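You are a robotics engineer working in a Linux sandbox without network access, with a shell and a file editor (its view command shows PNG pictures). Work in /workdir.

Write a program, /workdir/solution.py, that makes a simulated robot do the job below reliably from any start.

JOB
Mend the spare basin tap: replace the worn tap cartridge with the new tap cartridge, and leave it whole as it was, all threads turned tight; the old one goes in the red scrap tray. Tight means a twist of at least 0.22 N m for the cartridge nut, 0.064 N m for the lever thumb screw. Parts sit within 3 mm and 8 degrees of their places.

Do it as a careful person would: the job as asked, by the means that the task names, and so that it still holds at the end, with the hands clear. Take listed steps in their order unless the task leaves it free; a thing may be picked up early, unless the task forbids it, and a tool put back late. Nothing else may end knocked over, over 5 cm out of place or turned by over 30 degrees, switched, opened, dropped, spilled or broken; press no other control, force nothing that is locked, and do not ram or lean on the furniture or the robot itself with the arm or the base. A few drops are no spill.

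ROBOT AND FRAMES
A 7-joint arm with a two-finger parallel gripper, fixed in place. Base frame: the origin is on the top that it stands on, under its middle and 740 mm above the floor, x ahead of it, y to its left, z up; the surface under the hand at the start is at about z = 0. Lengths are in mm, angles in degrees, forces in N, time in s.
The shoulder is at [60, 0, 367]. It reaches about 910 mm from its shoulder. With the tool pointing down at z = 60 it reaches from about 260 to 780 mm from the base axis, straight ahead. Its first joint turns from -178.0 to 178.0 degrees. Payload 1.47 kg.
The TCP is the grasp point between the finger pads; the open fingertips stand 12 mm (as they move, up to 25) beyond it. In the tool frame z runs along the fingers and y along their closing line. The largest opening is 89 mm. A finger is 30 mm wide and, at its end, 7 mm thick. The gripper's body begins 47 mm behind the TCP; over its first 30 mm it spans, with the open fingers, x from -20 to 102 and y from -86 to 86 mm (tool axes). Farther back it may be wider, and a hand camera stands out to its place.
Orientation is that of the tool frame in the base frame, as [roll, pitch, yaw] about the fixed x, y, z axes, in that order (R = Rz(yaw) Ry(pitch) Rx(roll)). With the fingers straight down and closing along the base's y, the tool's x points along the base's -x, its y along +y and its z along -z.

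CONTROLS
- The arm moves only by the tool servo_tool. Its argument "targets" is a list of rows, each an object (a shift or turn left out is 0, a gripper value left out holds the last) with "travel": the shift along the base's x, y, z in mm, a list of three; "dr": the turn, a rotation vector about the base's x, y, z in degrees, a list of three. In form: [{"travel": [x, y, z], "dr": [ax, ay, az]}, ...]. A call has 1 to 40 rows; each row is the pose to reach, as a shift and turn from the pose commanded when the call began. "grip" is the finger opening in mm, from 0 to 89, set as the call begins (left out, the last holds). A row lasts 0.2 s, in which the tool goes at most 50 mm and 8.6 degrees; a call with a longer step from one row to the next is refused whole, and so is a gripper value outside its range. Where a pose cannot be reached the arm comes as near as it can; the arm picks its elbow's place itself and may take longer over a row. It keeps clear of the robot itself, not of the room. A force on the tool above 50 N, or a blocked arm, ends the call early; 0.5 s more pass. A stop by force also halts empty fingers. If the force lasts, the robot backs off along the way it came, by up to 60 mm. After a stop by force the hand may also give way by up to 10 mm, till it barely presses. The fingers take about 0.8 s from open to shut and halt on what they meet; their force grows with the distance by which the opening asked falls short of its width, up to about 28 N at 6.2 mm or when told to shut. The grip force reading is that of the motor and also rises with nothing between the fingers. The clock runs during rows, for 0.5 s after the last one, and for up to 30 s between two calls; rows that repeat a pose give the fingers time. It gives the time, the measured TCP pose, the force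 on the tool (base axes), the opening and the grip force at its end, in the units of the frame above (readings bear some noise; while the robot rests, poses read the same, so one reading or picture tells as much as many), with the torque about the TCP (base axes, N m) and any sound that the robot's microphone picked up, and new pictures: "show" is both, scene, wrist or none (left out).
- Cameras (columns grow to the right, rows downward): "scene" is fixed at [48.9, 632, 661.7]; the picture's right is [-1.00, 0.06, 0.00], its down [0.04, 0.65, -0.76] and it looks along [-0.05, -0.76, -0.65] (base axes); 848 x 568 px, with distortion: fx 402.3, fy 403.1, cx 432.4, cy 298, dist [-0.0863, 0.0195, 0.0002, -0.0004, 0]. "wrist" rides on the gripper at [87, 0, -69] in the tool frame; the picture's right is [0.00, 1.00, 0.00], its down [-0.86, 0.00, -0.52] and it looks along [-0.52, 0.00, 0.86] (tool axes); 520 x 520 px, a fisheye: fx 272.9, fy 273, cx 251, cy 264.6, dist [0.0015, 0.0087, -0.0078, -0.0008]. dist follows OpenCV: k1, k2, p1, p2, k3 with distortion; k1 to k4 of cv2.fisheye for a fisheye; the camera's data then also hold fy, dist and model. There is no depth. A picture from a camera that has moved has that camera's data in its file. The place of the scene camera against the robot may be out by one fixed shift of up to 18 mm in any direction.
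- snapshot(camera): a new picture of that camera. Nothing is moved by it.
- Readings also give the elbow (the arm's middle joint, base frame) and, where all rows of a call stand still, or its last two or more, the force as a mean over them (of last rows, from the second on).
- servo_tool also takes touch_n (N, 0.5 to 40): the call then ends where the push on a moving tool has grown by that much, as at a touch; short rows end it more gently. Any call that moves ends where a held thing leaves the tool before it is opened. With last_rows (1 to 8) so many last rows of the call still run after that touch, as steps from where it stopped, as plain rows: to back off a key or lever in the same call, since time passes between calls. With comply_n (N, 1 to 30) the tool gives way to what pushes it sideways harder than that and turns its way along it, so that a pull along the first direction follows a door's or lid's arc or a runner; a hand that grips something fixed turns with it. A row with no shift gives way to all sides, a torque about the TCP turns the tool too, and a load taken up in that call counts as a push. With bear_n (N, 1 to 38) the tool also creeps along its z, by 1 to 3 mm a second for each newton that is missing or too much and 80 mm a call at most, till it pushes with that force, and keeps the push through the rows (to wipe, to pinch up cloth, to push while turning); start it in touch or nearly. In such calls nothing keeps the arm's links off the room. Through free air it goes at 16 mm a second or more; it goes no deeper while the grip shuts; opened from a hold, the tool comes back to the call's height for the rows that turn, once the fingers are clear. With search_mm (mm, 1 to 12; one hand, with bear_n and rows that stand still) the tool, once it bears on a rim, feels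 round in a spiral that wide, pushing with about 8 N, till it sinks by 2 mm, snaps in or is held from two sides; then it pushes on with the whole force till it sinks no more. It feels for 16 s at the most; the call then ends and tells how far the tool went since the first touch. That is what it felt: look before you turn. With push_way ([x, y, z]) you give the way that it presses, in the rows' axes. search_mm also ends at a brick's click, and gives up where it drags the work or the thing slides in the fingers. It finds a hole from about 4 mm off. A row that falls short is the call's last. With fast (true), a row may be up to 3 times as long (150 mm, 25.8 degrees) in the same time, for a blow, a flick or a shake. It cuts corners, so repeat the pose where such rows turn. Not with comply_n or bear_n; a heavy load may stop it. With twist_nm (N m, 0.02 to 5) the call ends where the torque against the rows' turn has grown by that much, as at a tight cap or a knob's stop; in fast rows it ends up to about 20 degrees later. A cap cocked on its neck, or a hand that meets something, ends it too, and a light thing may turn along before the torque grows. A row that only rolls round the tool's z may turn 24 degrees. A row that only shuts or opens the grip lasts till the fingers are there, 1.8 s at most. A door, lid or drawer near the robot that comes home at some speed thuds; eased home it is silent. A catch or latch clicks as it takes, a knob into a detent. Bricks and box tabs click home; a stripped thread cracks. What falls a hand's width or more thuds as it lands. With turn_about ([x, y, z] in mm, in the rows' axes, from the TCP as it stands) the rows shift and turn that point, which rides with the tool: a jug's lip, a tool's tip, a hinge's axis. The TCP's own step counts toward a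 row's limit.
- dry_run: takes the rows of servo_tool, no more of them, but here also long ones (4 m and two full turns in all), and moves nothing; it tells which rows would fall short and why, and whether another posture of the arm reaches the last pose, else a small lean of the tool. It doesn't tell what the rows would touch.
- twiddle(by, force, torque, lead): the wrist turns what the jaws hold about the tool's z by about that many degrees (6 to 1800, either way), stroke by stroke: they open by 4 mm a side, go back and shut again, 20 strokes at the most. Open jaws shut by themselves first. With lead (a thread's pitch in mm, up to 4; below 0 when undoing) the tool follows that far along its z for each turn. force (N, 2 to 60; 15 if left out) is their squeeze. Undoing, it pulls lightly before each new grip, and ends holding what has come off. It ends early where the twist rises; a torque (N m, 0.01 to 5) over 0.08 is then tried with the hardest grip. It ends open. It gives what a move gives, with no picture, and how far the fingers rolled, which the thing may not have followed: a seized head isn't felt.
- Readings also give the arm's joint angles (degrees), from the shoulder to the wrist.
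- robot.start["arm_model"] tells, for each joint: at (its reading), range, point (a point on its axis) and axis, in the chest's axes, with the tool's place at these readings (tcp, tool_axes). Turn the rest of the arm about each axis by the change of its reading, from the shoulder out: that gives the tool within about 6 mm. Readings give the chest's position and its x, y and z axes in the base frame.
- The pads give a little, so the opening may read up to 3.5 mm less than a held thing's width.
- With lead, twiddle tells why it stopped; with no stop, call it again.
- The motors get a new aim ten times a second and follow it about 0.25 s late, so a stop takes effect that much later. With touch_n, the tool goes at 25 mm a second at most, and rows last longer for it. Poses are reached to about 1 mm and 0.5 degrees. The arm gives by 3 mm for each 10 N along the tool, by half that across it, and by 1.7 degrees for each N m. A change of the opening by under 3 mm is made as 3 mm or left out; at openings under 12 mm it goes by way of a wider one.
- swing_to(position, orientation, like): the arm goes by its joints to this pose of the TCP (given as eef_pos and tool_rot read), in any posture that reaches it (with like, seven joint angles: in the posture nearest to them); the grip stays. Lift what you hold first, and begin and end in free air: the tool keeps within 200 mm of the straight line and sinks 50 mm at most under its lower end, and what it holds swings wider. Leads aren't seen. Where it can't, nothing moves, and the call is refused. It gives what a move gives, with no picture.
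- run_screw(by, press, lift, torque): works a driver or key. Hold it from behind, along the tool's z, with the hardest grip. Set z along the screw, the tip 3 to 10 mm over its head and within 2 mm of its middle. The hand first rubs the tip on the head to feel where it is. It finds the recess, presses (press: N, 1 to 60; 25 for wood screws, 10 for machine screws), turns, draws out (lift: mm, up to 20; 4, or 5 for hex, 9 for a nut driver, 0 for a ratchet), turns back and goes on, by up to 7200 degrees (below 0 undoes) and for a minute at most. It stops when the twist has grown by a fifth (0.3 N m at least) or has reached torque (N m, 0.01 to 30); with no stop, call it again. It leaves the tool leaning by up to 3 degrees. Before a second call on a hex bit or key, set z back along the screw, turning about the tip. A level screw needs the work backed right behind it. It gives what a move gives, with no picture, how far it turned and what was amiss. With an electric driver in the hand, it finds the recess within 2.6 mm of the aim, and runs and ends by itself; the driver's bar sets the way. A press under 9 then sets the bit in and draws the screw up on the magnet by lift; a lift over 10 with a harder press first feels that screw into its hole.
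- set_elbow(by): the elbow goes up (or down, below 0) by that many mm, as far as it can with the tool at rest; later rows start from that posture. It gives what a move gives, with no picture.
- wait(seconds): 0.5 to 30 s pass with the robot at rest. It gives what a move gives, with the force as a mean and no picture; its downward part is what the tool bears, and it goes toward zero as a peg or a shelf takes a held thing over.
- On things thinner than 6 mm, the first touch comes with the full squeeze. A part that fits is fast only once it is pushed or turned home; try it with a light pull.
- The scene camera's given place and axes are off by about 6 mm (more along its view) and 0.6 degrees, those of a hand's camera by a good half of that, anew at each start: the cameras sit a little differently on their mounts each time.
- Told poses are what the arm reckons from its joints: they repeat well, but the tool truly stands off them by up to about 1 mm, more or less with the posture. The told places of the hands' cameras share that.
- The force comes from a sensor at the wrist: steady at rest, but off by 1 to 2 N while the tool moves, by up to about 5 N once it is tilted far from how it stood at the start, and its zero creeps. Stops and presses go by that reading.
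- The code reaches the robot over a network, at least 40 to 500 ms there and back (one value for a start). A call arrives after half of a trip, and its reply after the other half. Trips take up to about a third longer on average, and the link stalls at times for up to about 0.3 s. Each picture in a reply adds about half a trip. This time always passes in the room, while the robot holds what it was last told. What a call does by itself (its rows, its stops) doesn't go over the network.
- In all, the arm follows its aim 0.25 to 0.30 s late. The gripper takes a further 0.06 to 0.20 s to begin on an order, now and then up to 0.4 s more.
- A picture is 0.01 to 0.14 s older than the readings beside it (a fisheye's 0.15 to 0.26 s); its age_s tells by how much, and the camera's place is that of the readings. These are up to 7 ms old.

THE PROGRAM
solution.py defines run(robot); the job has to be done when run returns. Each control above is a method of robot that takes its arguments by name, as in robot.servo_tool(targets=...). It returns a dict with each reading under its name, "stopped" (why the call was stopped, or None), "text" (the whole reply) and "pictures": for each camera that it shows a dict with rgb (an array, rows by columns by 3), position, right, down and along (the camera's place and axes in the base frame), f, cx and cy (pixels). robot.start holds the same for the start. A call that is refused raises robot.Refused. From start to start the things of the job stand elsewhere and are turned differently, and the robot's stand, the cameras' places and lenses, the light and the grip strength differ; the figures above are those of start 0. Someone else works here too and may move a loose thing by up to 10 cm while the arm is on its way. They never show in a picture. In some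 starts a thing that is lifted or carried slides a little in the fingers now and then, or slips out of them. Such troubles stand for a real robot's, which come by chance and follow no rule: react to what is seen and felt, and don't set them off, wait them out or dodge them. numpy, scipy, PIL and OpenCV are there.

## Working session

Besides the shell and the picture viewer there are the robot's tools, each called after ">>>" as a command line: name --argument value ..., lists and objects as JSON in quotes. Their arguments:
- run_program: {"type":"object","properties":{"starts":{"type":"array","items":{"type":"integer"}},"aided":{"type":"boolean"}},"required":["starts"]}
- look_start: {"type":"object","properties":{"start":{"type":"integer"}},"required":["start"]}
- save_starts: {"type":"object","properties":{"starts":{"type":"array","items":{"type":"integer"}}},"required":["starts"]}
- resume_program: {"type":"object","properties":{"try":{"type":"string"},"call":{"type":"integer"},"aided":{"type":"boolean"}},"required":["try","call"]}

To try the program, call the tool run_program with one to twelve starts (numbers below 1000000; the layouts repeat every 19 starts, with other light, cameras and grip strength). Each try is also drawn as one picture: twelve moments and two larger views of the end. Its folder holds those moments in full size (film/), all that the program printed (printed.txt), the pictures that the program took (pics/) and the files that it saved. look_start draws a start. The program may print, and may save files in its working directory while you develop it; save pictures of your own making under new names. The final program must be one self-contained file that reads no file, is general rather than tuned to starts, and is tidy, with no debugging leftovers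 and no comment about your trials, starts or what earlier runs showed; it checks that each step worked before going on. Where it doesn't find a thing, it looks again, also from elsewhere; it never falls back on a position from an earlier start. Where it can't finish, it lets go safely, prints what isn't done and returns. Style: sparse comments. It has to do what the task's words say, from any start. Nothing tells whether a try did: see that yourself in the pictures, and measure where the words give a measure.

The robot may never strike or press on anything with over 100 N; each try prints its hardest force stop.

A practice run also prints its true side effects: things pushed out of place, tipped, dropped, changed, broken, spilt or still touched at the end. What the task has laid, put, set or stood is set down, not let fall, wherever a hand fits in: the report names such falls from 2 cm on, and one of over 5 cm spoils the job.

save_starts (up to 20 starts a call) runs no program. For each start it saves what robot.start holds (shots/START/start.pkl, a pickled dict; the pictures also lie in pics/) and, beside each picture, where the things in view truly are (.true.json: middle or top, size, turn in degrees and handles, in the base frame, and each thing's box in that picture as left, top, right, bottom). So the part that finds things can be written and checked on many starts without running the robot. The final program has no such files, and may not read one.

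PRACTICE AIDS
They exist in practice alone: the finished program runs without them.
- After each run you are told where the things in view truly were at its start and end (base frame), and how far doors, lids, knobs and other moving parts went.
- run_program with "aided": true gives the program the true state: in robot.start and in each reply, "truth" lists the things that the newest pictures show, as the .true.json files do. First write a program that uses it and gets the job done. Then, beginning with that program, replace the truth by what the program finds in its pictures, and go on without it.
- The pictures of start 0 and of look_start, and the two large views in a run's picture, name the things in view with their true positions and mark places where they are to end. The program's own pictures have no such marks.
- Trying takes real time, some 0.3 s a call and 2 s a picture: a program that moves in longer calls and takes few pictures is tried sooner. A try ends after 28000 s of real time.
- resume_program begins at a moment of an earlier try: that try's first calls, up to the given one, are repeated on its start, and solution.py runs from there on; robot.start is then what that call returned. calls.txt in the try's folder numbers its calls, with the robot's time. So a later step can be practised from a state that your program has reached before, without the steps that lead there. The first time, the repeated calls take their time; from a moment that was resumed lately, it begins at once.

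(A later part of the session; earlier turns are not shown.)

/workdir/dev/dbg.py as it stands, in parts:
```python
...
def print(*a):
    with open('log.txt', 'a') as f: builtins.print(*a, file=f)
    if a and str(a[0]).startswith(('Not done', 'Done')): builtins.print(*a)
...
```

>>> run_program --starts '[19,20,21,22,23,24,26,27,28,35,36,37]' --aided true

```text
start 19: the program ran to its end; ended at 461 s after 297 calls; force stops 0; side effects: wt worn was dropped, not set down; picture: runs/014_start19/film.png
truly, at the start (base frame, mm): new tap cartridge middle [566.0, 101.0, 45.0], turned -155.0 degrees; tap dome middle [640.0, -24.0, 127.0], turned 135.0 degrees; tap lever middle [663.0, -1.0, 162.0], turned 135.0 degrees; lever thumb screw middle [640.0, -24.0, 172.0], turned 135.0 degrees; red scrap tray inside top [489.0, 224.0, 16.0], turned -38.0 degrees; red scrap tray middle [489.0, 224.0, 23.0], turned -38.0 degrees
truly, at the end (base frame, mm): new tap cartridge middle [431.0, 114.0, 45.0], turned 142.0 degrees; cartridge nut middle [462.0, 154.0, 25.0], turned -60.0 degrees; tap dome middle [436.0, 31.0, 37.0], turned -34.0 degrees; tap lever middle [608.0, 144.0, 27.0], turned 136.0 degrees; lever thumb screw middle [570.0, 83.0, 21.0], turned -138.0 degrees; worn tap cartridge middle [594.0, 176.0, 26.0], turned -40.0 degrees; red scrap tray inside top [489.0, 224.0, 16.0], turned -38.0 degrees; spare basin tap middle [662.0, 1.0, 66.0], turned 133.0 degrees; tap repair board middle [650.0, -14.0, 6.0], turned 135.0 degrees; tap leaflet middle [439.0, -220.0, 133.0], turned 138.0 degrees; red scrap tray middle [489.0, 224.0, 23.0], turned -38.0 degrees

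start 20: the program ran to its end; ended at 397 s after 232 calls; force stops 0; side effects: wt worn was dropped, not set down; picture: runs/014_start20/film.png
truly, at the start (base frame, mm): new tap cartridge middle [484.0, 140.0, 45.0], turned 67.0 degrees; tap dome middle [605.0, 82.0, 127.0], turned 135.0 degrees; tap lever middle [628.0, 105.0, 162.0], turned 135.0 degrees; lever thumb screw middle [605.0, 82.0, 172.0], turned 135.0 degrees; red scrap tray inside top [444.0, 300.0, 16.0], turned -93.0 degrees; red scrap tray middle [444.0, 300.0, 23.0], turned -93.0 degrees
truly, at the end (base frame, mm): new tap cartridge middle [423.0, 127.0, 23.0], turned -107.0 degrees; cartridge nut middle [581.0, 234.0, 25.0], turned -165.0 degrees; tap dome middle [313.0, 262.0, 32.0], turned 50.0 degrees; tap lever middle [498.0, 120.0, 23.0], turned 148.0 degrees; lever thumb screw middle [525.0, 238.0, 22.0], turned 84.0 degrees; worn tap cartridge middle [446.0, 317.0, 49.0], turned 135.0 degrees; red scrap tray inside top [444.0, 300.0, 16.0], turned -93.0 degrees; spare basin tap middle [631.0, 109.0, 66.0], turned 135.0 degrees; tap repair board middle [615.0, 92.0, 6.0], turned 135.0 degrees; red scrap tray middle [444.0, 300.0, 23.0], turned -93.0 degrees; tap leaflet middle [351.0, -171.0, 133.0], turned 147.0 degrees

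start 21: the program ran to its end; ended at 565 s after 337 calls; force stops 0; side effects: wt worn was dropped, not set down; picture: runs/014_start21/film.png
truly, at the start (base frame, mm): new tap cartridge middle [407.0, 231.0, 45.0], turned 54.0 degrees; tap dome middle [569.0, 117.0, 127.0], turned 135.0 degrees; tap lever middle [592.0, 140.0, 162.0], turned 135.0 degrees; lever thumb screw middle [569.0, 117.0, 172.0], turned 135.0 degrees; red scrap tray inside top [318.0, 318.0, 16.0], turned 135.0 degrees; spare basin tap middle [596.0, 144.0, 66.0], turned 135.0 degrees; tap repair board middle [580.0, 128.0, 6.0], turned 135.0 degrees; red scrap tray middle [318.0, 318.0, 23.0], turned 135.0 degrees
truly, at the end (base frame, mm): new tap cartridge middle [597.0, -14.0, 45.0], turned 63.0 degrees; cartridge nut middle [358.0, 213.0, 25.0], turned -137.0 degrees; tap dome middle [366.0, 169.0, 32.0], turned 41.0 degrees; tap lever middle [475.0, 266.0, 23.0], turned -52.0 degrees; lever thumb screw middle [673.0, -80.0, 21.0], turned 58.0 degrees; worn tap cartridge middle [615.0, -86.0, 26.0], turned 128.0 degrees; red scrap tray inside top [311.0, 327.0, 16.0], turned 140.0 degrees; spare basin tap middle [596.0, 144.0, 66.0], turned 135.0 degrees; tap repair board middle [580.0, 128.0, 6.0], turned 135.0 degrees; red scrap tray middle [311.0, 327.0, 23.0], turned 140.0 degrees

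start 22: the program ran to its end; ended at 190 s after 113 calls; force stops 1, the hardest at 50 N; side effects: none; picture: runs/014_start22/film.png
truly, at the start (base frame, mm): new tap cartridge middle [531.0, 205.0, 45.0], turned -105.0 degrees; tap dome middle [640.0, 46.0, 127.0], turned 135.0 degrees; tap lever middle [663.0, 69.0, 162.0], turned 135.0 degrees; lever thumb screw middle [640.0, 46.0, 172.0], turned 135.0 degrees; red scrap tray inside top [389.0, 247.0, 16.0], turned 135.0 degrees; red scrap tray middle [389.0, 247.0, 23.0], turned 135.0 degrees
truly, at the end (base frame, mm): new tap cartridge middle [531.0, 205.0, 45.0], turned -105.0 degrees; cartridge nut middle [643.0, 14.0, 124.0], turned 146.0 degrees; tap dome middle [643.0, 14.0, 127.0], turned 143.0 degrees; tap lever middle [837.0, -76.0, 28.0], turned 127.0 degrees; lever thumb screw middle [551.0, 148.0, 23.0], turned 23.0 degrees; worn tap cartridge middle [644.0, 16.0, 127.0], turned 146.0 degrees; red scrap tray inside top [389.0, 248.0, 16.0], turned 135.0 degrees; spare basin tap middle [666.0, 45.0, 66.0], turned 143.0 degrees; tap repair board middle [651.0, 57.0, 6.0], turned 135.0 degrees; tap leaflet middle [380.0, -151.0, 133.0], turned 120.0 degrees
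Not done: stopped on the way: stopped in row 4: the held thing left the tool; the commanded pose is now the measured one

start 23: the program ran to its end; ended at 468 s after 297 calls; force stops 0; side effects: wt worn was dropped, not set down; picture: runs/014_start23/film.png
truly, at the start (base frame, mm): new tap cartridge middle [468.0, 46.0, 45.0], turned -159.0 degrees; tap dome middle [569.0, 46.0, 127.0], turned 135.0 degrees; tap lever middle [592.0, 69.0, 162.0], turned 135.0 degrees; lever thumb screw middle [569.0, 46.0, 172.0], turned 135.0 degrees; red scrap tray inside top [318.0, 248.0, 16.0], turned 135.0 degrees; red scrap tray middle [318.0, 248.0, 23.0], turned 135.0 degrees
truly, at the end (base frame, mm): new tap cartridge middle [467.0, 45.0, 45.0], turned -159.0 degrees; cartridge nut middle [393.0, 158.0, 25.0], turned 168.0 degrees; tap dome middle [120.0, -80.0, 25.0], turned 174.0 degrees; tap lever middle [385.0, 56.0, 30.0], turned -121.0 degrees; lever thumb screw middle [436.0, 312.0, 23.0], turned 149.0 degrees; worn tap cartridge middle [488.0, 187.0, 26.0], turned 135.0 degrees; red scrap tray inside top [318.0, 248.0, 16.0], turned 135.0 degrees; spare basin tap middle [596.0, 73.0, 66.0], turned 135.0 degrees; tap repair board middle [580.0, 57.0, 6.0], turned 135.0 degrees; tap leaflet middle [401.0, -160.0, 133.0], turned 135.0 degrees; red scrap tray middle [318.0, 248.0, 23.0], turned 135.0 degrees
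Not done: stopped on the way: stopped in row 1: the held thing left the tool; the commanded pose is now the measured one

start 24: the program ran to its end; ended at 576 s after 325 calls; force stops 0; side effects: wt worn was dropped, not set down; picture: runs/014_start24/film.png
truly, at the start (base frame, mm): new tap cartridge middle [525.0, 128.0, 45.0], turned 33.0 degrees; tap dome middle [640.0, -24.0, 127.0], turned 135.0 degrees; tap lever middle [663.0, -1.0, 162.0], turned 135.0 degrees; lever thumb screw middle [640.0, -24.0, 172.0], turned 135.0 degrees; red scrap tray inside top [489.0, 222.0, 16.0], turned -148.0 degrees; tap leaflet middle [442.0, -247.0, 133.0], turned 142.0 degrees; spare basin tap middle [667.0, 2.0, 66.0], turned 135.0 degrees; tap repair board middle [651.0, -14.0, 6.0], turned 135.0 degrees
truly, at the end (base frame, mm): new tap cartridge middle [554.0, 92.0, 23.0], turned -38.0 degrees; cartridge nut middle [538.0, 176.0, 25.0], turned 110.0 degrees; tap dome middle [563.0, -2.0, 53.0], turned 49.0 degrees; tap lever middle [424.0, 16.0, 21.0], turned 130.0 degrees; lever thumb screw middle [374.0, 121.0, 22.0], turned -14.0 degrees; worn tap cartridge middle [473.0, 251.0, 35.0], turned 125.0 degrees; red scrap tray inside top [487.0, 226.0, 16.0], turned -147.0 degrees; spare basin tap middle [661.0, 1.0, 66.0], turned 132.0 degrees; tap repair board middle [650.0, -14.0, 6.0], turned 135.0 degrees; tap leaflet middle [442.0, -247.0, 133.0], turned 142.0 degrees; red scrap tray middle [487.0, 226.0, 23.0], turned -147.0 degrees

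start 26: the program ran to its end; ended at 460 s after 301 calls; force stops 0; side effects: wt worn was dropped, not set down; picture: runs/014_start26/film.png
truly, at the start (base frame, mm): new tap cartridge middle [395.0, 180.0, 45.0], turned 0.0 degrees; tap dome middle [569.0, 46.0, 127.0], turned 135.0 degrees; tap lever middle [592.0, 69.0, 162.0], turned 135.0 degrees; lever thumb screw middle [569.0, 46.0, 172.0], turned 135.0 degrees; red scrap tray inside top [318.0, 248.0, 16.0], turned 135.0 degrees; red scrap tray middle [318.0, 248.0, 23.0], turned 135.0 degrees
truly, at the end (base frame, mm): new tap cartridge middle [375.0, 365.0, 23.0], turned 99.0 degrees; cartridge nut middle [411.0, 275.0, 25.0], turned 79.0 degrees; tap lever middle [572.0, -142.0, 20.0], turned 165.0 degrees; lever thumb screw middle [621.0, -167.0, 23.0], turned 71.0 degrees; worn tap cartridge middle [484.0, 132.0, 26.0], turned 74.0 degrees; red scrap tray inside top [318.0, 248.0, 16.0], turned 135.0 degrees; spare basin tap middle [592.0, 71.0, 66.0], turned 133.0 degrees; tap repair board middle [580.0, 57.0, 6.0], turned 135.0 degrees; tap leaflet middle [314.0, -202.0, 133.0], turned 132.0 degrees; red scrap tray middle [318.0, 248.0, 23.0], turned 135.0 degrees

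start 27: the program ran to its end; ended at 33 s after 20 calls; force stops 0; side effects: none; picture: runs/014_start27/film.png
truly, at the start (base frame, mm): new tap cartridge middle [275.0, 565.0, 45.0], turned 3.0 degrees; tap dome middle [520.0, 485.0, 127.0], turned 180.0 degrees; tap lever middle [520.0, 518.0, 162.0], turned 180.0 degrees; lever thumb screw middle [520.0, 485.0, 172.0], turned 180.0 degrees; red scrap tray inside top [200.0, 450.0, 16.0], turned 180.0 degrees; spare basin tap middle [520.0, 523.0, 66.0], turned 180.0 degrees; red scrap tray middle [200.0, 450.0, 23.0], turned 180.0 degrees; tap leaflet middle [471.0, 135.0, 133.0], turned 172.0 degrees; tap repair board middle [520.0, 500.0, 6.0], turned 180.0 degrees
truly, at the end (base frame, mm): new tap cartridge middle [275.0, 565.0, 45.0], turned 3.0 degrees; tap dome middle [520.0, 485.0, 127.0], turned 180.0 degrees; tap lever middle [520.0, 518.0, 162.0], turned 180.0 degrees; lever thumb screw middle [520.0, 485.0, 172.0], turned 180.0 degrees; red scrap tray inside top [200.0, 450.0, 16.0], turned 180.0 degrees; spare basin tap middle [520.0, 523.0, 66.0], turned 180.0 degrees; tap repair board middle [520.0, 500.0, 6.0], turned 180.0 degrees; tap leaflet middle [471.0, 135.0, 133.0], turned 172.0 degrees; red scrap tray middle [200.0, 450.0, 23.0], turned 180.0 degrees
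Not done: the thumb screw is not where it was seen

start 28: the program ran to its end; ended at 383 s after 271 calls; force stops 0; side effects: wt new on the floor; wt dome on the floor; wt lever on the floor; wt screw on the floor; wt worn was dropped, not set down; picture: runs/014_start28/film.png
truly, at the start (base frame, mm): new tap cartridge middle [571.0, 37.0, 45.0], turned 10.0 degrees; tap dome middle [711.0, -24.0, 127.0], turned 135.0 degrees; tap lever middle [734.0, -1.0, 162.0], turned 135.0 degrees; lever thumb screw middle [711.0, -24.0, 172.0], turned 135.0 degrees; red scrap tray inside top [546.0, 212.0, 16.0], turned -73.0 degrees; red scrap tray middle [546.0, 212.0, 23.0], turned -73.0 degrees
truly, at the end (base frame, mm): cartridge nut middle [588.0, 97.0, 25.0], turned -132.0 degrees; tap lever middle [999.0, 559.0, -729.0], turned -23.0 degrees; worn tap cartridge middle [367.0, 107.0, 16.0], turned 102.0 degrees; red scrap tray inside top [545.0, 213.0, 16.0], turned -73.0 degrees; spare basin tap middle [733.0, 1.0, 66.0], turned 133.0 degrees; tap repair board middle [721.0, -14.0, 6.0], turned 135.0 degrees; tap leaflet middle [478.0, -242.0, 133.0], turned 119.0 degrees; red scrap tray middle [545.0, 213.0, 23.0], turned -73.0 degrees

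start 35: the program ran to its end; ended at 344 s after 217 calls; force stops 0; side effects: none; picture: runs/014_start35/film.png
truly, at the start (base frame, mm): new tap cartridge middle [565.0, 334.0, 45.0], turned -112.0 degrees; tap dome middle [605.0, 81.0, 127.0], turned 135.0 degrees; tap lever middle [628.0, 104.0, 162.0], turned 135.0 degrees; lever thumb screw middle [605.0, 81.0, 172.0], turned 135.0 degrees; red scrap tray inside top [354.0, 283.0, 16.0], turned 135.0 degrees; tap leaflet middle [386.0, -148.0, 133.0], turned 153.0 degrees; spare basin tap middle [632.0, 108.0, 66.0], turned 135.0 degrees
truly, at the end (base frame, mm): new tap cartridge middle [565.0, 334.0, 45.0], turned -112.0 degrees; cartridge nut middle [572.0, 144.0, 41.0], turned 120.0 degrees; tap dome middle [684.0, -52.0, 32.0], turned 135.0 degrees; tap lever middle [543.0, 180.0, 30.0], turned 109.0 degrees; lever thumb screw middle [440.0, 339.0, 22.0], turned 151.0 degrees; worn tap cartridge middle [606.0, 83.0, 128.0], turned 135.0 degrees; red scrap tray inside top [354.0, 283.0, 16.0], turned 135.0 degrees; spare basin tap middle [632.0, 108.0, 66.0], turned 135.0 degrees; tap repair board middle [615.0, 92.0, 6.0], turned 135.0 degrees; red scrap tray middle [354.0, 283.0, 23.0], turned 135.0 degrees; tap leaflet middle [386.0, -148.0, 133.0], turned 153.0 degrees
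Not done: stopped on the way: stopped in row 10: the held thing left the tool; the commanded pose is now the measured one

start 36: the program ran to its end; ended at 414 s after 261 calls; force stops 0; side effects: wt worn was dropped, not set down; picture: runs/014_start36/film.png
truly, at the start (base frame, mm): new tap cartridge middle [523.0, 148.0, 45.0], turned 73.0 degrees; tap dome middle [640.0, -24.0, 127.0], turned 135.0 degrees; tap lever middle [663.0, -1.0, 162.0], turned 135.0 degrees; lever thumb screw middle [640.0, -24.0, 172.0], turned 135.0 degrees; red scrap tray inside top [389.0, 177.0, 16.0], turned 135.0 degrees; tap leaflet middle [400.0, -260.0, 133.0], turned 119.0 degrees; spare basin tap middle [667.0, 2.0, 66.0], turned 135.0 degrees; tap repair board middle [651.0, -14.0, 6.0], turned 135.0 degrees
truly, at the end (base frame, mm): new tap cartridge middle [523.0, 148.0, 45.0], turned 73.0 degrees; cartridge nut middle [505.0, 234.0, 25.0], turned 4.0 degrees; tap dome middle [513.0, 28.0, 32.0], turned 135.0 degrees; tap lever middle [460.0, 106.0, 27.0], turned 124.0 degrees; lever thumb screw middle [442.0, 140.0, 23.0], turned 8.0 degrees; worn tap cartridge middle [351.0, 176.0, 49.0], turned 158.0 degrees; red scrap tray inside top [383.0, 181.0, 16.0], turned 134.0 degrees; spare basin tap middle [667.0, 3.0, 66.0], turned 135.0 degrees; tap repair board middle [650.0, -14.0, 6.0], turned 135.0 degrees; tap leaflet middle [400.0, -260.0, 133.0], turned 119.0 degrees; red scrap tray middle [383.0, 181.0, 23.0], turned 134.0 degrees

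start 37: the program ran to its end; ended at 571 s after 301 calls; force stops 0; side effects: wt worn was dropped, not set down; picture: runs/014_start37/film.png
truly, at the start (base frame, mm): new tap cartridge middle [383.0, 490.0, 45.0], turned 142.0 degrees; tap dome middle [520.0, 485.0, 127.0], turned 180.0 degrees; tap lever middle [520.0, 518.0, 162.0], turned 180.0 degrees; lever thumb screw middle [520.0, 485.0, 172.0], turned 180.0 degrees; red scrap tray inside top [200.0, 450.0, 16.0], turned 180.0 degrees; red scrap tray middle [200.0, 450.0, 23.0], turned 180.0 degrees; spare basin tap middle [520.0, 523.0, 66.0], turned 180.0 degrees
truly, at the end (base frame, mm): new tap cartridge middle [387.0, 486.0, 23.0], turned 180.0 degrees; cartridge nut middle [279.0, 418.0, 25.0], turned 124.0 degrees; tap dome middle [487.0, 300.0, 20.0], turned 16.0 degrees; tap lever middle [519.0, 571.0, 98.0], turned -179.0 degrees; lever thumb screw middle [221.0, 545.0, 23.0], turned 134.0 degrees; worn tap cartridge middle [288.0, 532.0, 23.0], turned -100.0 degrees; red scrap tray inside top [200.0, 450.0, 16.0], turned 180.0 degrees; spare basin tap middle [520.0, 523.0, 66.0], turned 180.0 degrees; tap repair board middle [520.0, 500.0, 6.0], turned 180.0 degrees; tap leaflet middle [482.0, 179.0, 133.0], turned 177.0 degrees; red scrap tray middle [200.0, 450.0, 23.0], turned 180.0 degrees
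```

```bash
cd /workdir/runs; for d in 014*; do echo "$d: $(grep -h 'DROP\|ONTAP\|LIES\|NOGRIP\|Not done\|held thing left' $d/log.txt | python3 -c "
import sys,re
for l in sys.stdin:
    m=re.search(r'\{.name.*\}',l)
    if m:
        t=eval(m.group(0)); print(l.split()[0],[int(c) for c in t['centre']],'t%d'%t['tilt'],end=' | ')
    elif l.startswith('DROP'): print('D',l.split()[1],re.sub('cartridge|thumb| ','',' '.join(l.split()[2:4]))[:5],l.split()[-1][:3],end=' ')
    else: print(l.strip()[:40],end=' | ')
")"; done
```

```text
014_start19: D tap screw 28. ONTAP [640, -24, 174] t0 | D board screw 220 LIES [575, 72, 21] t30 | D board lever 220 LIES [608, 144, 27] t0 | D board dome[ 220 LIES [461, 43, 37] t90 | D board nut 167 LIES [462, 154, 25] t180 | D tap worn 21. ONTAP [635, -23, 128] t0 | D board worn 196 LIES [594, 176, 26] t90 | D board new 183 LIES [431, 114, 45] t0 | 
014_start20: D board screw 209 LIES [525, 238, 22] t180 | D board lever 220 LIES [499, 120, 23] t175 | D board dome[ 186 LIES [313, 262, 32] t180 | D board nut 220 LIES [581, 234, 25] t180 | D board worn 187 LIES [446, 317, 49] t0 | 
014_start21: D board screw 197 LIES [673, -80, 21] t30 | D tap lever 43. ONTAP [594, 141, 157] t18 | D board lever 218 LIES [475, 266, 23] t175 | D tap dome3 33. ONTAP [568, 118, 146] t5 | D board dome[ 174 LIES [358, 199, 32] t180 | D tap nut 44. ONTAP [569, 117, 129] t0 | D board nut 149 LIES [358, 213, 25] t180 | D tap worn 35. ONTAP [569, 118, 128] t0 | D board worn 140 LIES [615, -86, 26] t90 | D board new 220 LIES [597, -14, 45] t0 | 
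014_start22: D board screw 220 LIES [551, 148, 23] t90 | D tap lever 23. ONTAP [654, 68, 134] t88 | NOGRIP 10.1 | #113 travel<board_drop<experiment  t189. | Not done: stopped on the way: stopped in | 
014_start23: D tap screw 53. ONTAP [572, 45, 177] t29 | D board screw 187 LIES [436, 312, 23] t90 | D board lever 220 LIES [385, 56, 30] t90 | D tap dome5 54. ONTAP [571, 52, 148] t18 | D board dome[ 200 LIES [120, -80, 25] t90 | D tap nut 21. ONTAP [569, 46, 129] t0 | D board nut 140 LIES [393, 158, 25] t0 | D board worn 220 LIES [488, 187, 26] t90 | #297 travel<board_drop<experiment  t467. | Not done: stopped on the way: stopped in | 
014_start24: D tap screw 53. ONTAP [640, -24, 174] t0 | D board screw 208 LIES [530, 157, 21] t30 | D board lever 220 LIES [426, 18, 21] t177 | D board dome[ 220 LIES [602, 45, 52] t91 | D tap nut 42. ONTAP [633, -25, 129] t0 | D board nut 219 LIES [538, 176, 25] t180 | D tap worn 28. ONTAP [634, -23, 128] t0 | D board worn 197 LIES [473, 251, 35] t76 | D board new 220 LIES [554, 92, 23] t90 | 
014_start26: D tap screw 46. ONTAP [571, 45, 175] t15 | D board screw 220 LIES [620, -112, 21] t30 | D board lever 220 LIES [572, -142, 20] t177 | D board dome[ 210 LIES [398, 198, 37] t90 | D board nut 164 LIES [411, 275, 25] t0 | D tap worn 26. ONTAP [565, 46, 128] t0 | D board worn 181 LIES [484, 132, 26] t90 | D board new 217 LIES [375, 365, 23] t90 | 
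014_start27: Not done: the thumb screw is not where i | 
014_start28: D tap screw 37. ONTAP [711, -24, 174] t0 | D board screw 194 LIES [663, 92, 23] t90 | D tap lever 29. LIES [999, 559, -729] t175 | D board dome[ 220 LIES [2258, -908, -720] t180 | D tap nut 43. ONTAP [705, -24, 129] t0 | D board nut 219 LIES [588, 97, 25] t180 | D board worn 212 LIES [367, 107, 16] t81 | D board new 215 LIES [891, 141, -728] t90 | 
014_start35: D tap screw 30. ONTAP [605, 72, 177] t30 | D board screw 186 LIES [440, 339, 22] t180 | D tap lever 54. ONTAP [623, 98, 134] t88 | D board lever 220 LIES [546, 173, 31] t171 | D board dome[ 220 LIES [684, -52, 32] t0 | #217 travel<board_drop<experiment  t344. | Not done: stopped on the way: stopped in | 
014_start36: D board screw 196 LIES [434, 117, 21] t30 | D board lever 145 LIES [460, 106, 27] t0 | D board dome[ 220 LIES [513, 28, 32] t0 | D board nut 203 LIES [505, 234, 25] t0 | D tap worn 27. ONTAP [641, -22, 128] t0 | D board worn 198 LIES [351, 176, 49] t0 | 
014_start37: D board screw 148 LIES [221, 545, 23] t90 | D tap lever 29. LIES [519, 571, 98] t178 | D tap dome3 36. ONTAP [520, 485, 128] t0 | D board dome[ 220 LIES [487, 300, 20] t180 | D board nut 200 LIES [279, 418, 25] t0 | D tap worn 54. ONTAP [520, 487, 128] t0 | D board worn 220 LIES [288, 532, 23] t90 | D board new 220 LIES [387, 486, 23] t90 | 
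```

```bash
cd /workdir; ls; ls dev; wc -l dev/*.py; cat dev/build.sh; cat dev/motion.py dev/cam.py dev/coarse.py
```

```text
dev
pics
runs
shots
solution.py
start0
a1.py
base.py
build.sh
cam.py
coarse.py
dbg.py
e1.py
e2.py
e3.py
e4.py
e5.py
e6.py
e7.py
find.py
job.py
mont.py
motion.py
plate.py
t1.py
t2.py
t3.py
t4.py
t5.py
t6.py
t7.py
t8.py
x1.py
x2.py
   56 dev/a1.py
   41 dev/base.py
   53 dev/cam.py
   56 dev/coarse.py
   58 dev/dbg.py
   12 dev/e1.py
   14 dev/e2.py
   21 dev/e3.py
   12 dev/e4.py
   25 dev/e5.py
   21 dev/e6.py
   26 dev/e7.py
   99 dev/find.py
  408 dev/job.py
    9 dev/mont.py
   90 dev/motion.py
   41 dev/plate.py
   13 dev/t1.py
   11 dev/t2.py
   29 dev/t3.py
   22 dev/t4.py
   18 dev/t5.py
   15 dev/t6.py
   31 dev/t7.py
   19 dev/t8.py
   49 dev/x1.py
   75 dev/x2.py
 1324 total
#!/bin/bash
cd /workdir
cat dev/motion.py dev/cam.py dev/coarse.py dev/plate.py dev/find.py dev/job.py "$@" > solution.py
python3 -m pyflakes solution.py 2>/dev/null || python3 -c "import ast;ast.parse(open('solution.py').read())"
from collections import namedtuple

import cv2
import numpy as np
from scipy.ndimage import gaussian_filter1d
from scipy.optimize import least_squares, minimize
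from scipy.spatial.transform import Rotation as Rot

UP = np.array([0., 0., 1.])
DOWN = Rot.from_euler('xyz', [180, 0, 180], degrees=True)
UPRIGHT = Rot.identity()


class Trouble(Exception):
    pass


def wrap(a, period=360.):
    return (a + period / 2) % period - period / 2


def way(deg):
    return np.array([np.cos(np.radians(deg)), np.sin(np.radians(deg)), 0.])


def bearing(v):
    return float(np.degrees(np.arctan2(v[1], v[0])))


def at(p, z):
    return np.array([p[0], p[1], z], float)


def turn(deg):
    return Rot.from_euler('z', deg, degrees=True)


class Hand:
    """Keeps the commanded pose: place, heading of the camera's view (unwrapped) and lean."""

    def __init__(self, robot):
        self.robot, self.last = robot, robot.start
        self.yaw = 0.
        self.sync()

    pos = property(lambda self: np.array(self.last['eef_pos'], float))
    rot = property(lambda self: Rot.from_euler('xyz', self.last['tool_rot'], degrees=True))
    force = property(lambda self: np.array(self.last.get('mean force', self.last['wrist_force']), float))
    opening = property(lambda self: self.last['opening'])
    stopped = property(lambda self: self.last['stopped'] or '')

    def sync(self):
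        self.p = self.pos
        q = (self.rot * DOWN.inv()).as_quat()
        j = self.last['joint angles']
        guess = bearing(self.p) - 180 - j[6]
        self.yaw = guess + wrap(2 * np.degrees(np.arctan2(q[2], q[3])) - guess)
        self.lean = turn(-self.yaw) * self.rot * DOWN.inv()

    def do(self, name, **args):
        self.last = getattr(self.robot, name)(**args)
        return self.last

    def heading(self, yaw, p):
        """The same heading, unwrapped so that the wrist joint stays in its range at p."""
        mid = bearing(p) - 180
        return mid + wrap(yaw - mid)

    def move(self, p=None, yaw=None, lean=UPRIGHT, step=40., spin=8., hold=1, **args):
        p = self.p.copy() if p is None else np.array(p, float)
        yaw = self.yaw if yaw is None else yaw
        p0, yaw0, lean0 = self.p, self.yaw, self.lean
        tip = (lean * lean0.inv()).as_rotvec()
        angle = abs(yaw - yaw0) + np.degrees(np.linalg.norm(tip))
        n = int(np.ceil(max(np.linalg.norm(p - p0) / step, angle / spin, 1)))
        chunk = min(40 - hold, int(160 * n / max(angle, 1)))
        for first in range(0, n, chunk):
            base = turn(self.yaw) * self.lean
            rows = []
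            for i in range(first + 1, min(first + chunk, n) + 1):
                f = i / n
                pose = p0 + f * (p - p0), yaw0 + f * (yaw - yaw0), Rot.from_rotvec(f * tip) * lean0
                dr = (turn(pose[1]) * pose[2] * base.inv()).as_rotvec(degrees=True)
                rows.append({'travel': (pose[0] - self.p).tolist(), 'dr': dr.tolist()})
            self.do('servo_tool', targets=rows + rows[-1:] * (hold if i == n else 0), **args)
            if self.stopped:
                self.sync()
                return False
            self.p, self.yaw, self.lean = pose
        return True


class View:
    """A picture with its camera; `mount` corrects the hand camera's told place (mm) and axes (rad)."""

    def __init__(self, pic, mount=np.zeros(6)):
        self.pic = pic
        self.rgb = np.asarray(pic['rgb'], np.float32)
        self.log = np.log(cv2.GaussianBlur(self.rgb, (0, 0), 0.6) + 6)
        self.fisheye = pic.get('model') == 'fisheye'
        self.remount(mount)

    def remount(self, mount):
        axes = np.array([self.pic[k] for k in ('right', 'down', 'along')], float).T
        self.origin = np.asarray(self.pic['position'], float) + axes @ mount[:3]
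        self.axes = axes @ Rot.from_rotvec(mount[3:]).as_matrix()

    def project(self, points):
        x, y, z = np.moveaxis((points - self.origin) @ self.axes, -1, 0)
        k = self.pic['dist']
        if self.fisheye:
            r = np.hypot(x, y) + 1e-9
            a = np.arctan2(r, z)
            s = a * np.polyval([k[3], k[2], k[1], k[0], 1], np.minimum(a, 1.3) ** 2) / r
        else:
            z = np.maximum(z, 1.)
            r2 = np.minimum((x * x + y * y) / (z * z), 2.)
            s = (1 + k[0] * r2 + k[1] * r2 * r2) / z
        return np.stack([self.pic['f'] * x * s + self.pic['cx'], self.pic['fy'] * y * s + self.pic['cy']], -1)

    def sees(self, px):
        """Inside the picture and clear of the hand."""
        x, y = px[..., 0], px[..., 1]
        rows, cols = self.rgb.shape[:2]
        ok = (x > 1) & (y > 1) & (x < cols - 2) & (y < rows - 2)
        if self.fisheye:
            x, y = (x - self.pic['cx']) / self.pic['f'], (y - self.pic['cy']) / self.pic['fy']
            ok &= (np.hypot(x, y) < 1.04) & (y < 0.55)
        return ok

    def sample(self, px, image=None):
        flat = px.reshape(-1, 2).astype(np.float32)
        image = self.log if image is None else image
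        grid = np.resize(flat, (len(flat) // 1000 + 1, 1000, 2))
        out = cv2.remap(image, grid, None, cv2.INTER_LINEAR, borderMode=cv2.BORDER_REPLICATE)
        return out.reshape(-1, *image.shape[2:])[:len(flat)].reshape(px.shape[:-1] + image.shape[2:])

    def plan(self, centre, yaw, half, res, image=None):
        """The picture laid flat on the level of `centre`: points, values and validity."""
        a, b = np.meshgrid(np.arange(-half[0], half[0] + 1e-6, res), np.arange(-half[1], half[1] + 1e-6, res))
        points = centre + a[..., None] * way(yaw) + b[..., None] * way(yaw + 90)
        px = self.project(points)
        return points, self.sample(px, image), self.sees(px)


BOARD_Z, PLATE_Z = 12., 22.
BOARD_HALF, PLATE_HALF = (420., 155.), (85., 65.)


def brightness(log):
    return log.mean(-1)


def warmth(log):
    return log[..., 0] - log[..., 2]


def side_steps(field, ok, half, gap, cap):
    """For every pixel as a rectangle's middle: the mean outward rise of `field` over each of its sides."""
    sides = []
    for axis, reach, length in ((1, half[0], half[1]), (0, half[1], half[0])):
        both = np.roll(ok, gap, axis) & np.roll(ok, -gap, axis)
        rise = np.clip((np.roll(field, -gap, axis) - np.roll(field, gap, axis)) / cap, -1, 1) * both
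        size = 2 * int(length) + 1
        rise = cv2.blur(rise.astype(np.float32), (1, size) if axis else (size, 1), borderType=cv2.BORDER_CONSTANT)
        for sign in (1, -1):
            shift = np.float32([[1, 0, -sign * reach * axis], [0, 1, -sign * reach * (1 - axis)]])
            sides.append(sign * cv2.warpAffine(rise, shift, rise.shape[::-1]))
    return np.array(sides)


def find_board(view):
    """The brown board with the grey plate near its middle: (score, board's middle, its long way)."""
    res, span, middle = 6., 1020., np.array([250., 0., BOARD_Z + 4])
    _, log, ok = view.plan(middle, 0, (span, span), res)
    stack = np.dstack([brightness(log), warmth(log), ok]).astype(np.float32)
    c = span / res
    best = (-9., None, None)
    for yaw in np.arange(0, 180, 2.):
        flat = cv2.warpAffine(stack, cv2.getRotationMatrix2D((c, c), yaw, 1), stack.shape[:2])
        seen = flat[..., 2] > 0.99
        rim = side_steps(flat[..., 0], seen, np.divide(BOARD_HALF, res), 2, 0.4)
        plate = side_steps(flat[..., 1], seen, np.divide(PLATE_HALF, res), 2, 0.2).mean(0)
        score = 0.1 * (rim[0] + rim[1]) + 0.15 * (rim[2] + rim[3]) + 0.5 * cv2.dilate(plate, np.ones((5, 5)))
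        row, col = np.unravel_index(score.argmax(), score.shape)
        if score[row, col] > best[0]:
            best = (score[row, col], middle + res * ((col - c) * way(yaw) + (row - c) * way(yaw + 90)), yaw)
    return best


def find_plate(view, board, front):
    """The plate's rough middle and front anywhere on the board."""
    res, best = 3., (-9., None, None)
    for yaw in front + np.arange(-40, 41, 4):
        points, log, ok = view.plan(at(board, PLATE_Z), yaw - 90, (330, 270), res)
        score = side_steps(warmth(log), ok, np.divide(PLATE_HALF, res), 2, 0.2).mean(0)
        if score.max() > best[0]:
            best = (score.max(), at(points.reshape(-1, 3)[score.argmax()], 0), yaw)
    return best[1:]
```

```bash
cd /workdir; cat dev/plate.py dev/find.py
```

```text
def plate_edges(view, middle, front, reach):
    """Edge points of the plate near a guess: their places on the plate, pixels and normals in the picture."""
    along, across = np.linspace(-78, 78, 27), np.linspace(-58, 58, 21)
    local = np.array([(sign * PLATE_HALF[1], a, sign, 0) for sign in (1, -1) for a in along] +
                     [(a, sign * PLATE_HALF[0], 0, sign) for sign in (1, -1) for a in across])
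    axes = np.array([way(front), way(front + 90)])
    points, normals = at(middle, 0) + local[:, :2] @ axes, local[:, 2:] @ axes
    points[:, 2] = np.where(((view.origin - points) * normals).sum(1) > 0, BOARD_Z, PLATE_Z)
    steps = np.arange(-reach - 3, reach + 3.01, 0.25)
    px = view.project(points[:, None] + steps[:, None] * normals[:, None])
    profile = np.mean([warmth(view.sample(px + d)) for d in ((0, 0), (1, 0), (-1, 0), (0, 1), (0, -1))], 0)
    rise = gaussian_filter1d(profile, 5, axis=1, order=1, mode='nearest')[:, 12:-12]
    k = rise.argmax(1) + 12
    rows = np.arange(len(k))
    good = (rise.max(1) > 0.008) & view.sees(px).all(1) & (k > 12) & (k < len(steps) - 13)
    tangent = view.project(points + np.cross(UP, normals)) - view.project(points)
    normal = tangent[:, ::-1] * (1, -1) / np.linalg.norm(tangent, axis=1)[:, None]
    return np.c_[local[:, :2], points[:, 2]][good], px[rows, k][good], normal[good]


def fit_plate(views, middle, front, mount=None):
    """The plate's middle and front, the share of its outline seen, and the mount (fitted unless given)."""
    scale = np.array([2., 2., 2., .004, .004, .004])
    x = np.r_[middle[:2], front, np.zeros(6) if mount is None else []]

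    def misfit(x):
        out = [x[3:]]
        for view, (local, px, normal) in zip(views, edges):
            view.remount(x[3:] * scale if mount is None else mount)
            out.append(((view.project(at(x, 0) + turn(x[2]).apply(local)) - px) * normal).sum(1))
        return np.concatenate(out)

    for reach in (14, 8, 4):
        edges = [plate_edges(view, x, x[2], reach) for view in views]
        if sum(len(e[0]) for e in edges) < 20:
            return middle, front, 0., mount
        x = least_squares(misfit, x, loss='cauchy', f_scale=reach / 6).x
    share = (np.abs(misfit(x)[len(x) - 3:]) < 1.5).sum() / (96 * len(views))
    return at(x, 0), x[2], share, x[3:] * scale if mount is None else mount


def ring(radius, z, n=36, x=0., y=0.):
    """Points of a level circle, each with its outward direction."""
    out = np.array([way(a) for a in np.arange(n) * 360 / n])
    return np.c_[out * radius + (x, y, z), out]


def line(a, b, n, out):
    return np.c_[np.linspace(a, b, n), np.tile(out, (n, 1))]


def box(x, y, z):
    return np.array([(a, b, c) for a in x for b in y for c in z], float)


def drum(radius, low, high):
    return np.vstack([ring(radius, low, 24), ring(radius, high, 24)])[:, :3]


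def edge_score(view, outline, places, yaw, gap):
    """How well a part's outline, standing at each of the places, lies on edges of the picture (0 to 1)."""
    points, out = turn(yaw).apply(outline[:, :3]), turn(yaw).apply(outline[:, 3:])
    points = places[:, None] + points
    inner, outer = view.project(points - gap * out), view.project(points + gap * out)
    step = np.linalg.norm(view.sample(outer) - view.sample(inner), axis=-1)
    return (step / (step + 0.35) * view.sees(outer)).mean(1)


def grid(centre, reach, step):
    a = np.arange(-reach, reach + 1e-6, step)
    return centre + np.array([(x, y, 0) for x in a for y in a])


def fit_outline(view, outline, place, yaw, reach=8., swing=0.):
    """The best place and turn of an outline near a guess, and its score."""
    for step, gap in ((1., 1.2), (0.25, 0.7)):
        places = grid(place, reach, step)
        yaws = yaw + np.arange(-swing, swing + 1e-6, 2 * step)
        scores = np.array([edge_score(view, outline, places, y, gap) for y in yaws])
        i, j = np.unravel_index(scores.argmax(), scores.shape)
        place, yaw, reach, swing = places[j], yaws[i], 1.5, min(swing, 2.)
    return place, yaw, scores.max()


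def blueness(log, mat):
    return np.clip((min(warmth(mat) - 0.52, -0.15) - warmth(log)) / 0.3 + 0.5, 0, 1)


def redness(log, mat):
    return np.clip(((log - mat) @ np.float32([1, -1, 0]) - 0.3) / 0.3, 0, 1)


def blobs(mask, points, res):
    """Points of each patch of a mask, the largest first, with its area."""
    mask = cv2.morphologyEx(mask.astype(np.uint8), cv2.MORPH_OPEN, np.ones((2, 2), np.uint8))
    count, label, stats, _ = cv2.connectedComponentsWithStats(mask)
    order = sorted(range(1, count), key=lambda i: -stats[i, 4])
    return [(points[label == i], stats[i, 4] * res * res) for i in order[:6]]


def cover(view, solid, px):
    """How far a convex solid covers each of the pixels (0 to 1)."""
    hull = cv2.convexHull(view.project(solid).astype(np.float32))[:, 0].astype(float)
    side = np.roll(hull, -1, 0) - hull
    normal = side[:, ::-1] * (1, -1) / (np.linalg.norm(side, axis=1)[:, None] + 1e-9)
    return np.clip(0.5 - (px @ normal.T - (hull * normal).sum(1)).max(1) / 2.5, 0, 1)


BARREL, RIB, STEM = drum(12.5, 0, 38), box((11, 15.7), (-3, 3), (12, 31)), box((-5, 5), (-5, 5), (38, 65))


def fit_cartridge(views, mats, place):
    """Place and rib direction of the standing blue cartridge, and how well its shape agrees (0 to 1)."""
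    data = []
    for view, mat in zip(views, mats):
        x, y, w, h = cv2.boundingRect(view.project(drum(26, 0, 45) + place).astype(np.float32))
        px = np.mgrid[x:x + w, y:y + h].reshape(2, -1).T.astype(float)
        px = px[view.sees(px)]
        data.append((view, px, blueness(view.sample(px), mat)))

    def misfit(x):
        out = []
        for view, px, blue in data:
            barrel, rib, stem = (cover(view, turn(x[2]).apply(s) + at(x, place[2]), px) for s in (BARREL, RIB, STEM))
            out.append(np.maximum(barrel, rib) * (1 - stem) - blue)
        return np.concatenate(out)

    def cost(x):
        return (misfit(x) ** 2).sum()

    def refine(x):
        return minimize(cost, x, method='Nelder-Mead', options=dict(
            xatol=0.1, fatol=0.1, initial_simplex=x + np.vstack([np.zeros(3), np.diag([2., 2., 10.])]))).x

    x = refine(np.r_[place[:2], 0.])
    x = refine(min((np.r_[x[:2], a] for a in range(0, 360, 10)), key=cost))
    x = min((refine(x + (0, 0, a)) for a in (0, 90, 180, 270)), key=cost)
    return at(x, place[2]), x[2], 1 - cost(x) / (sum((blue ** 2).sum() for _, _, blue in data) + 1)
```

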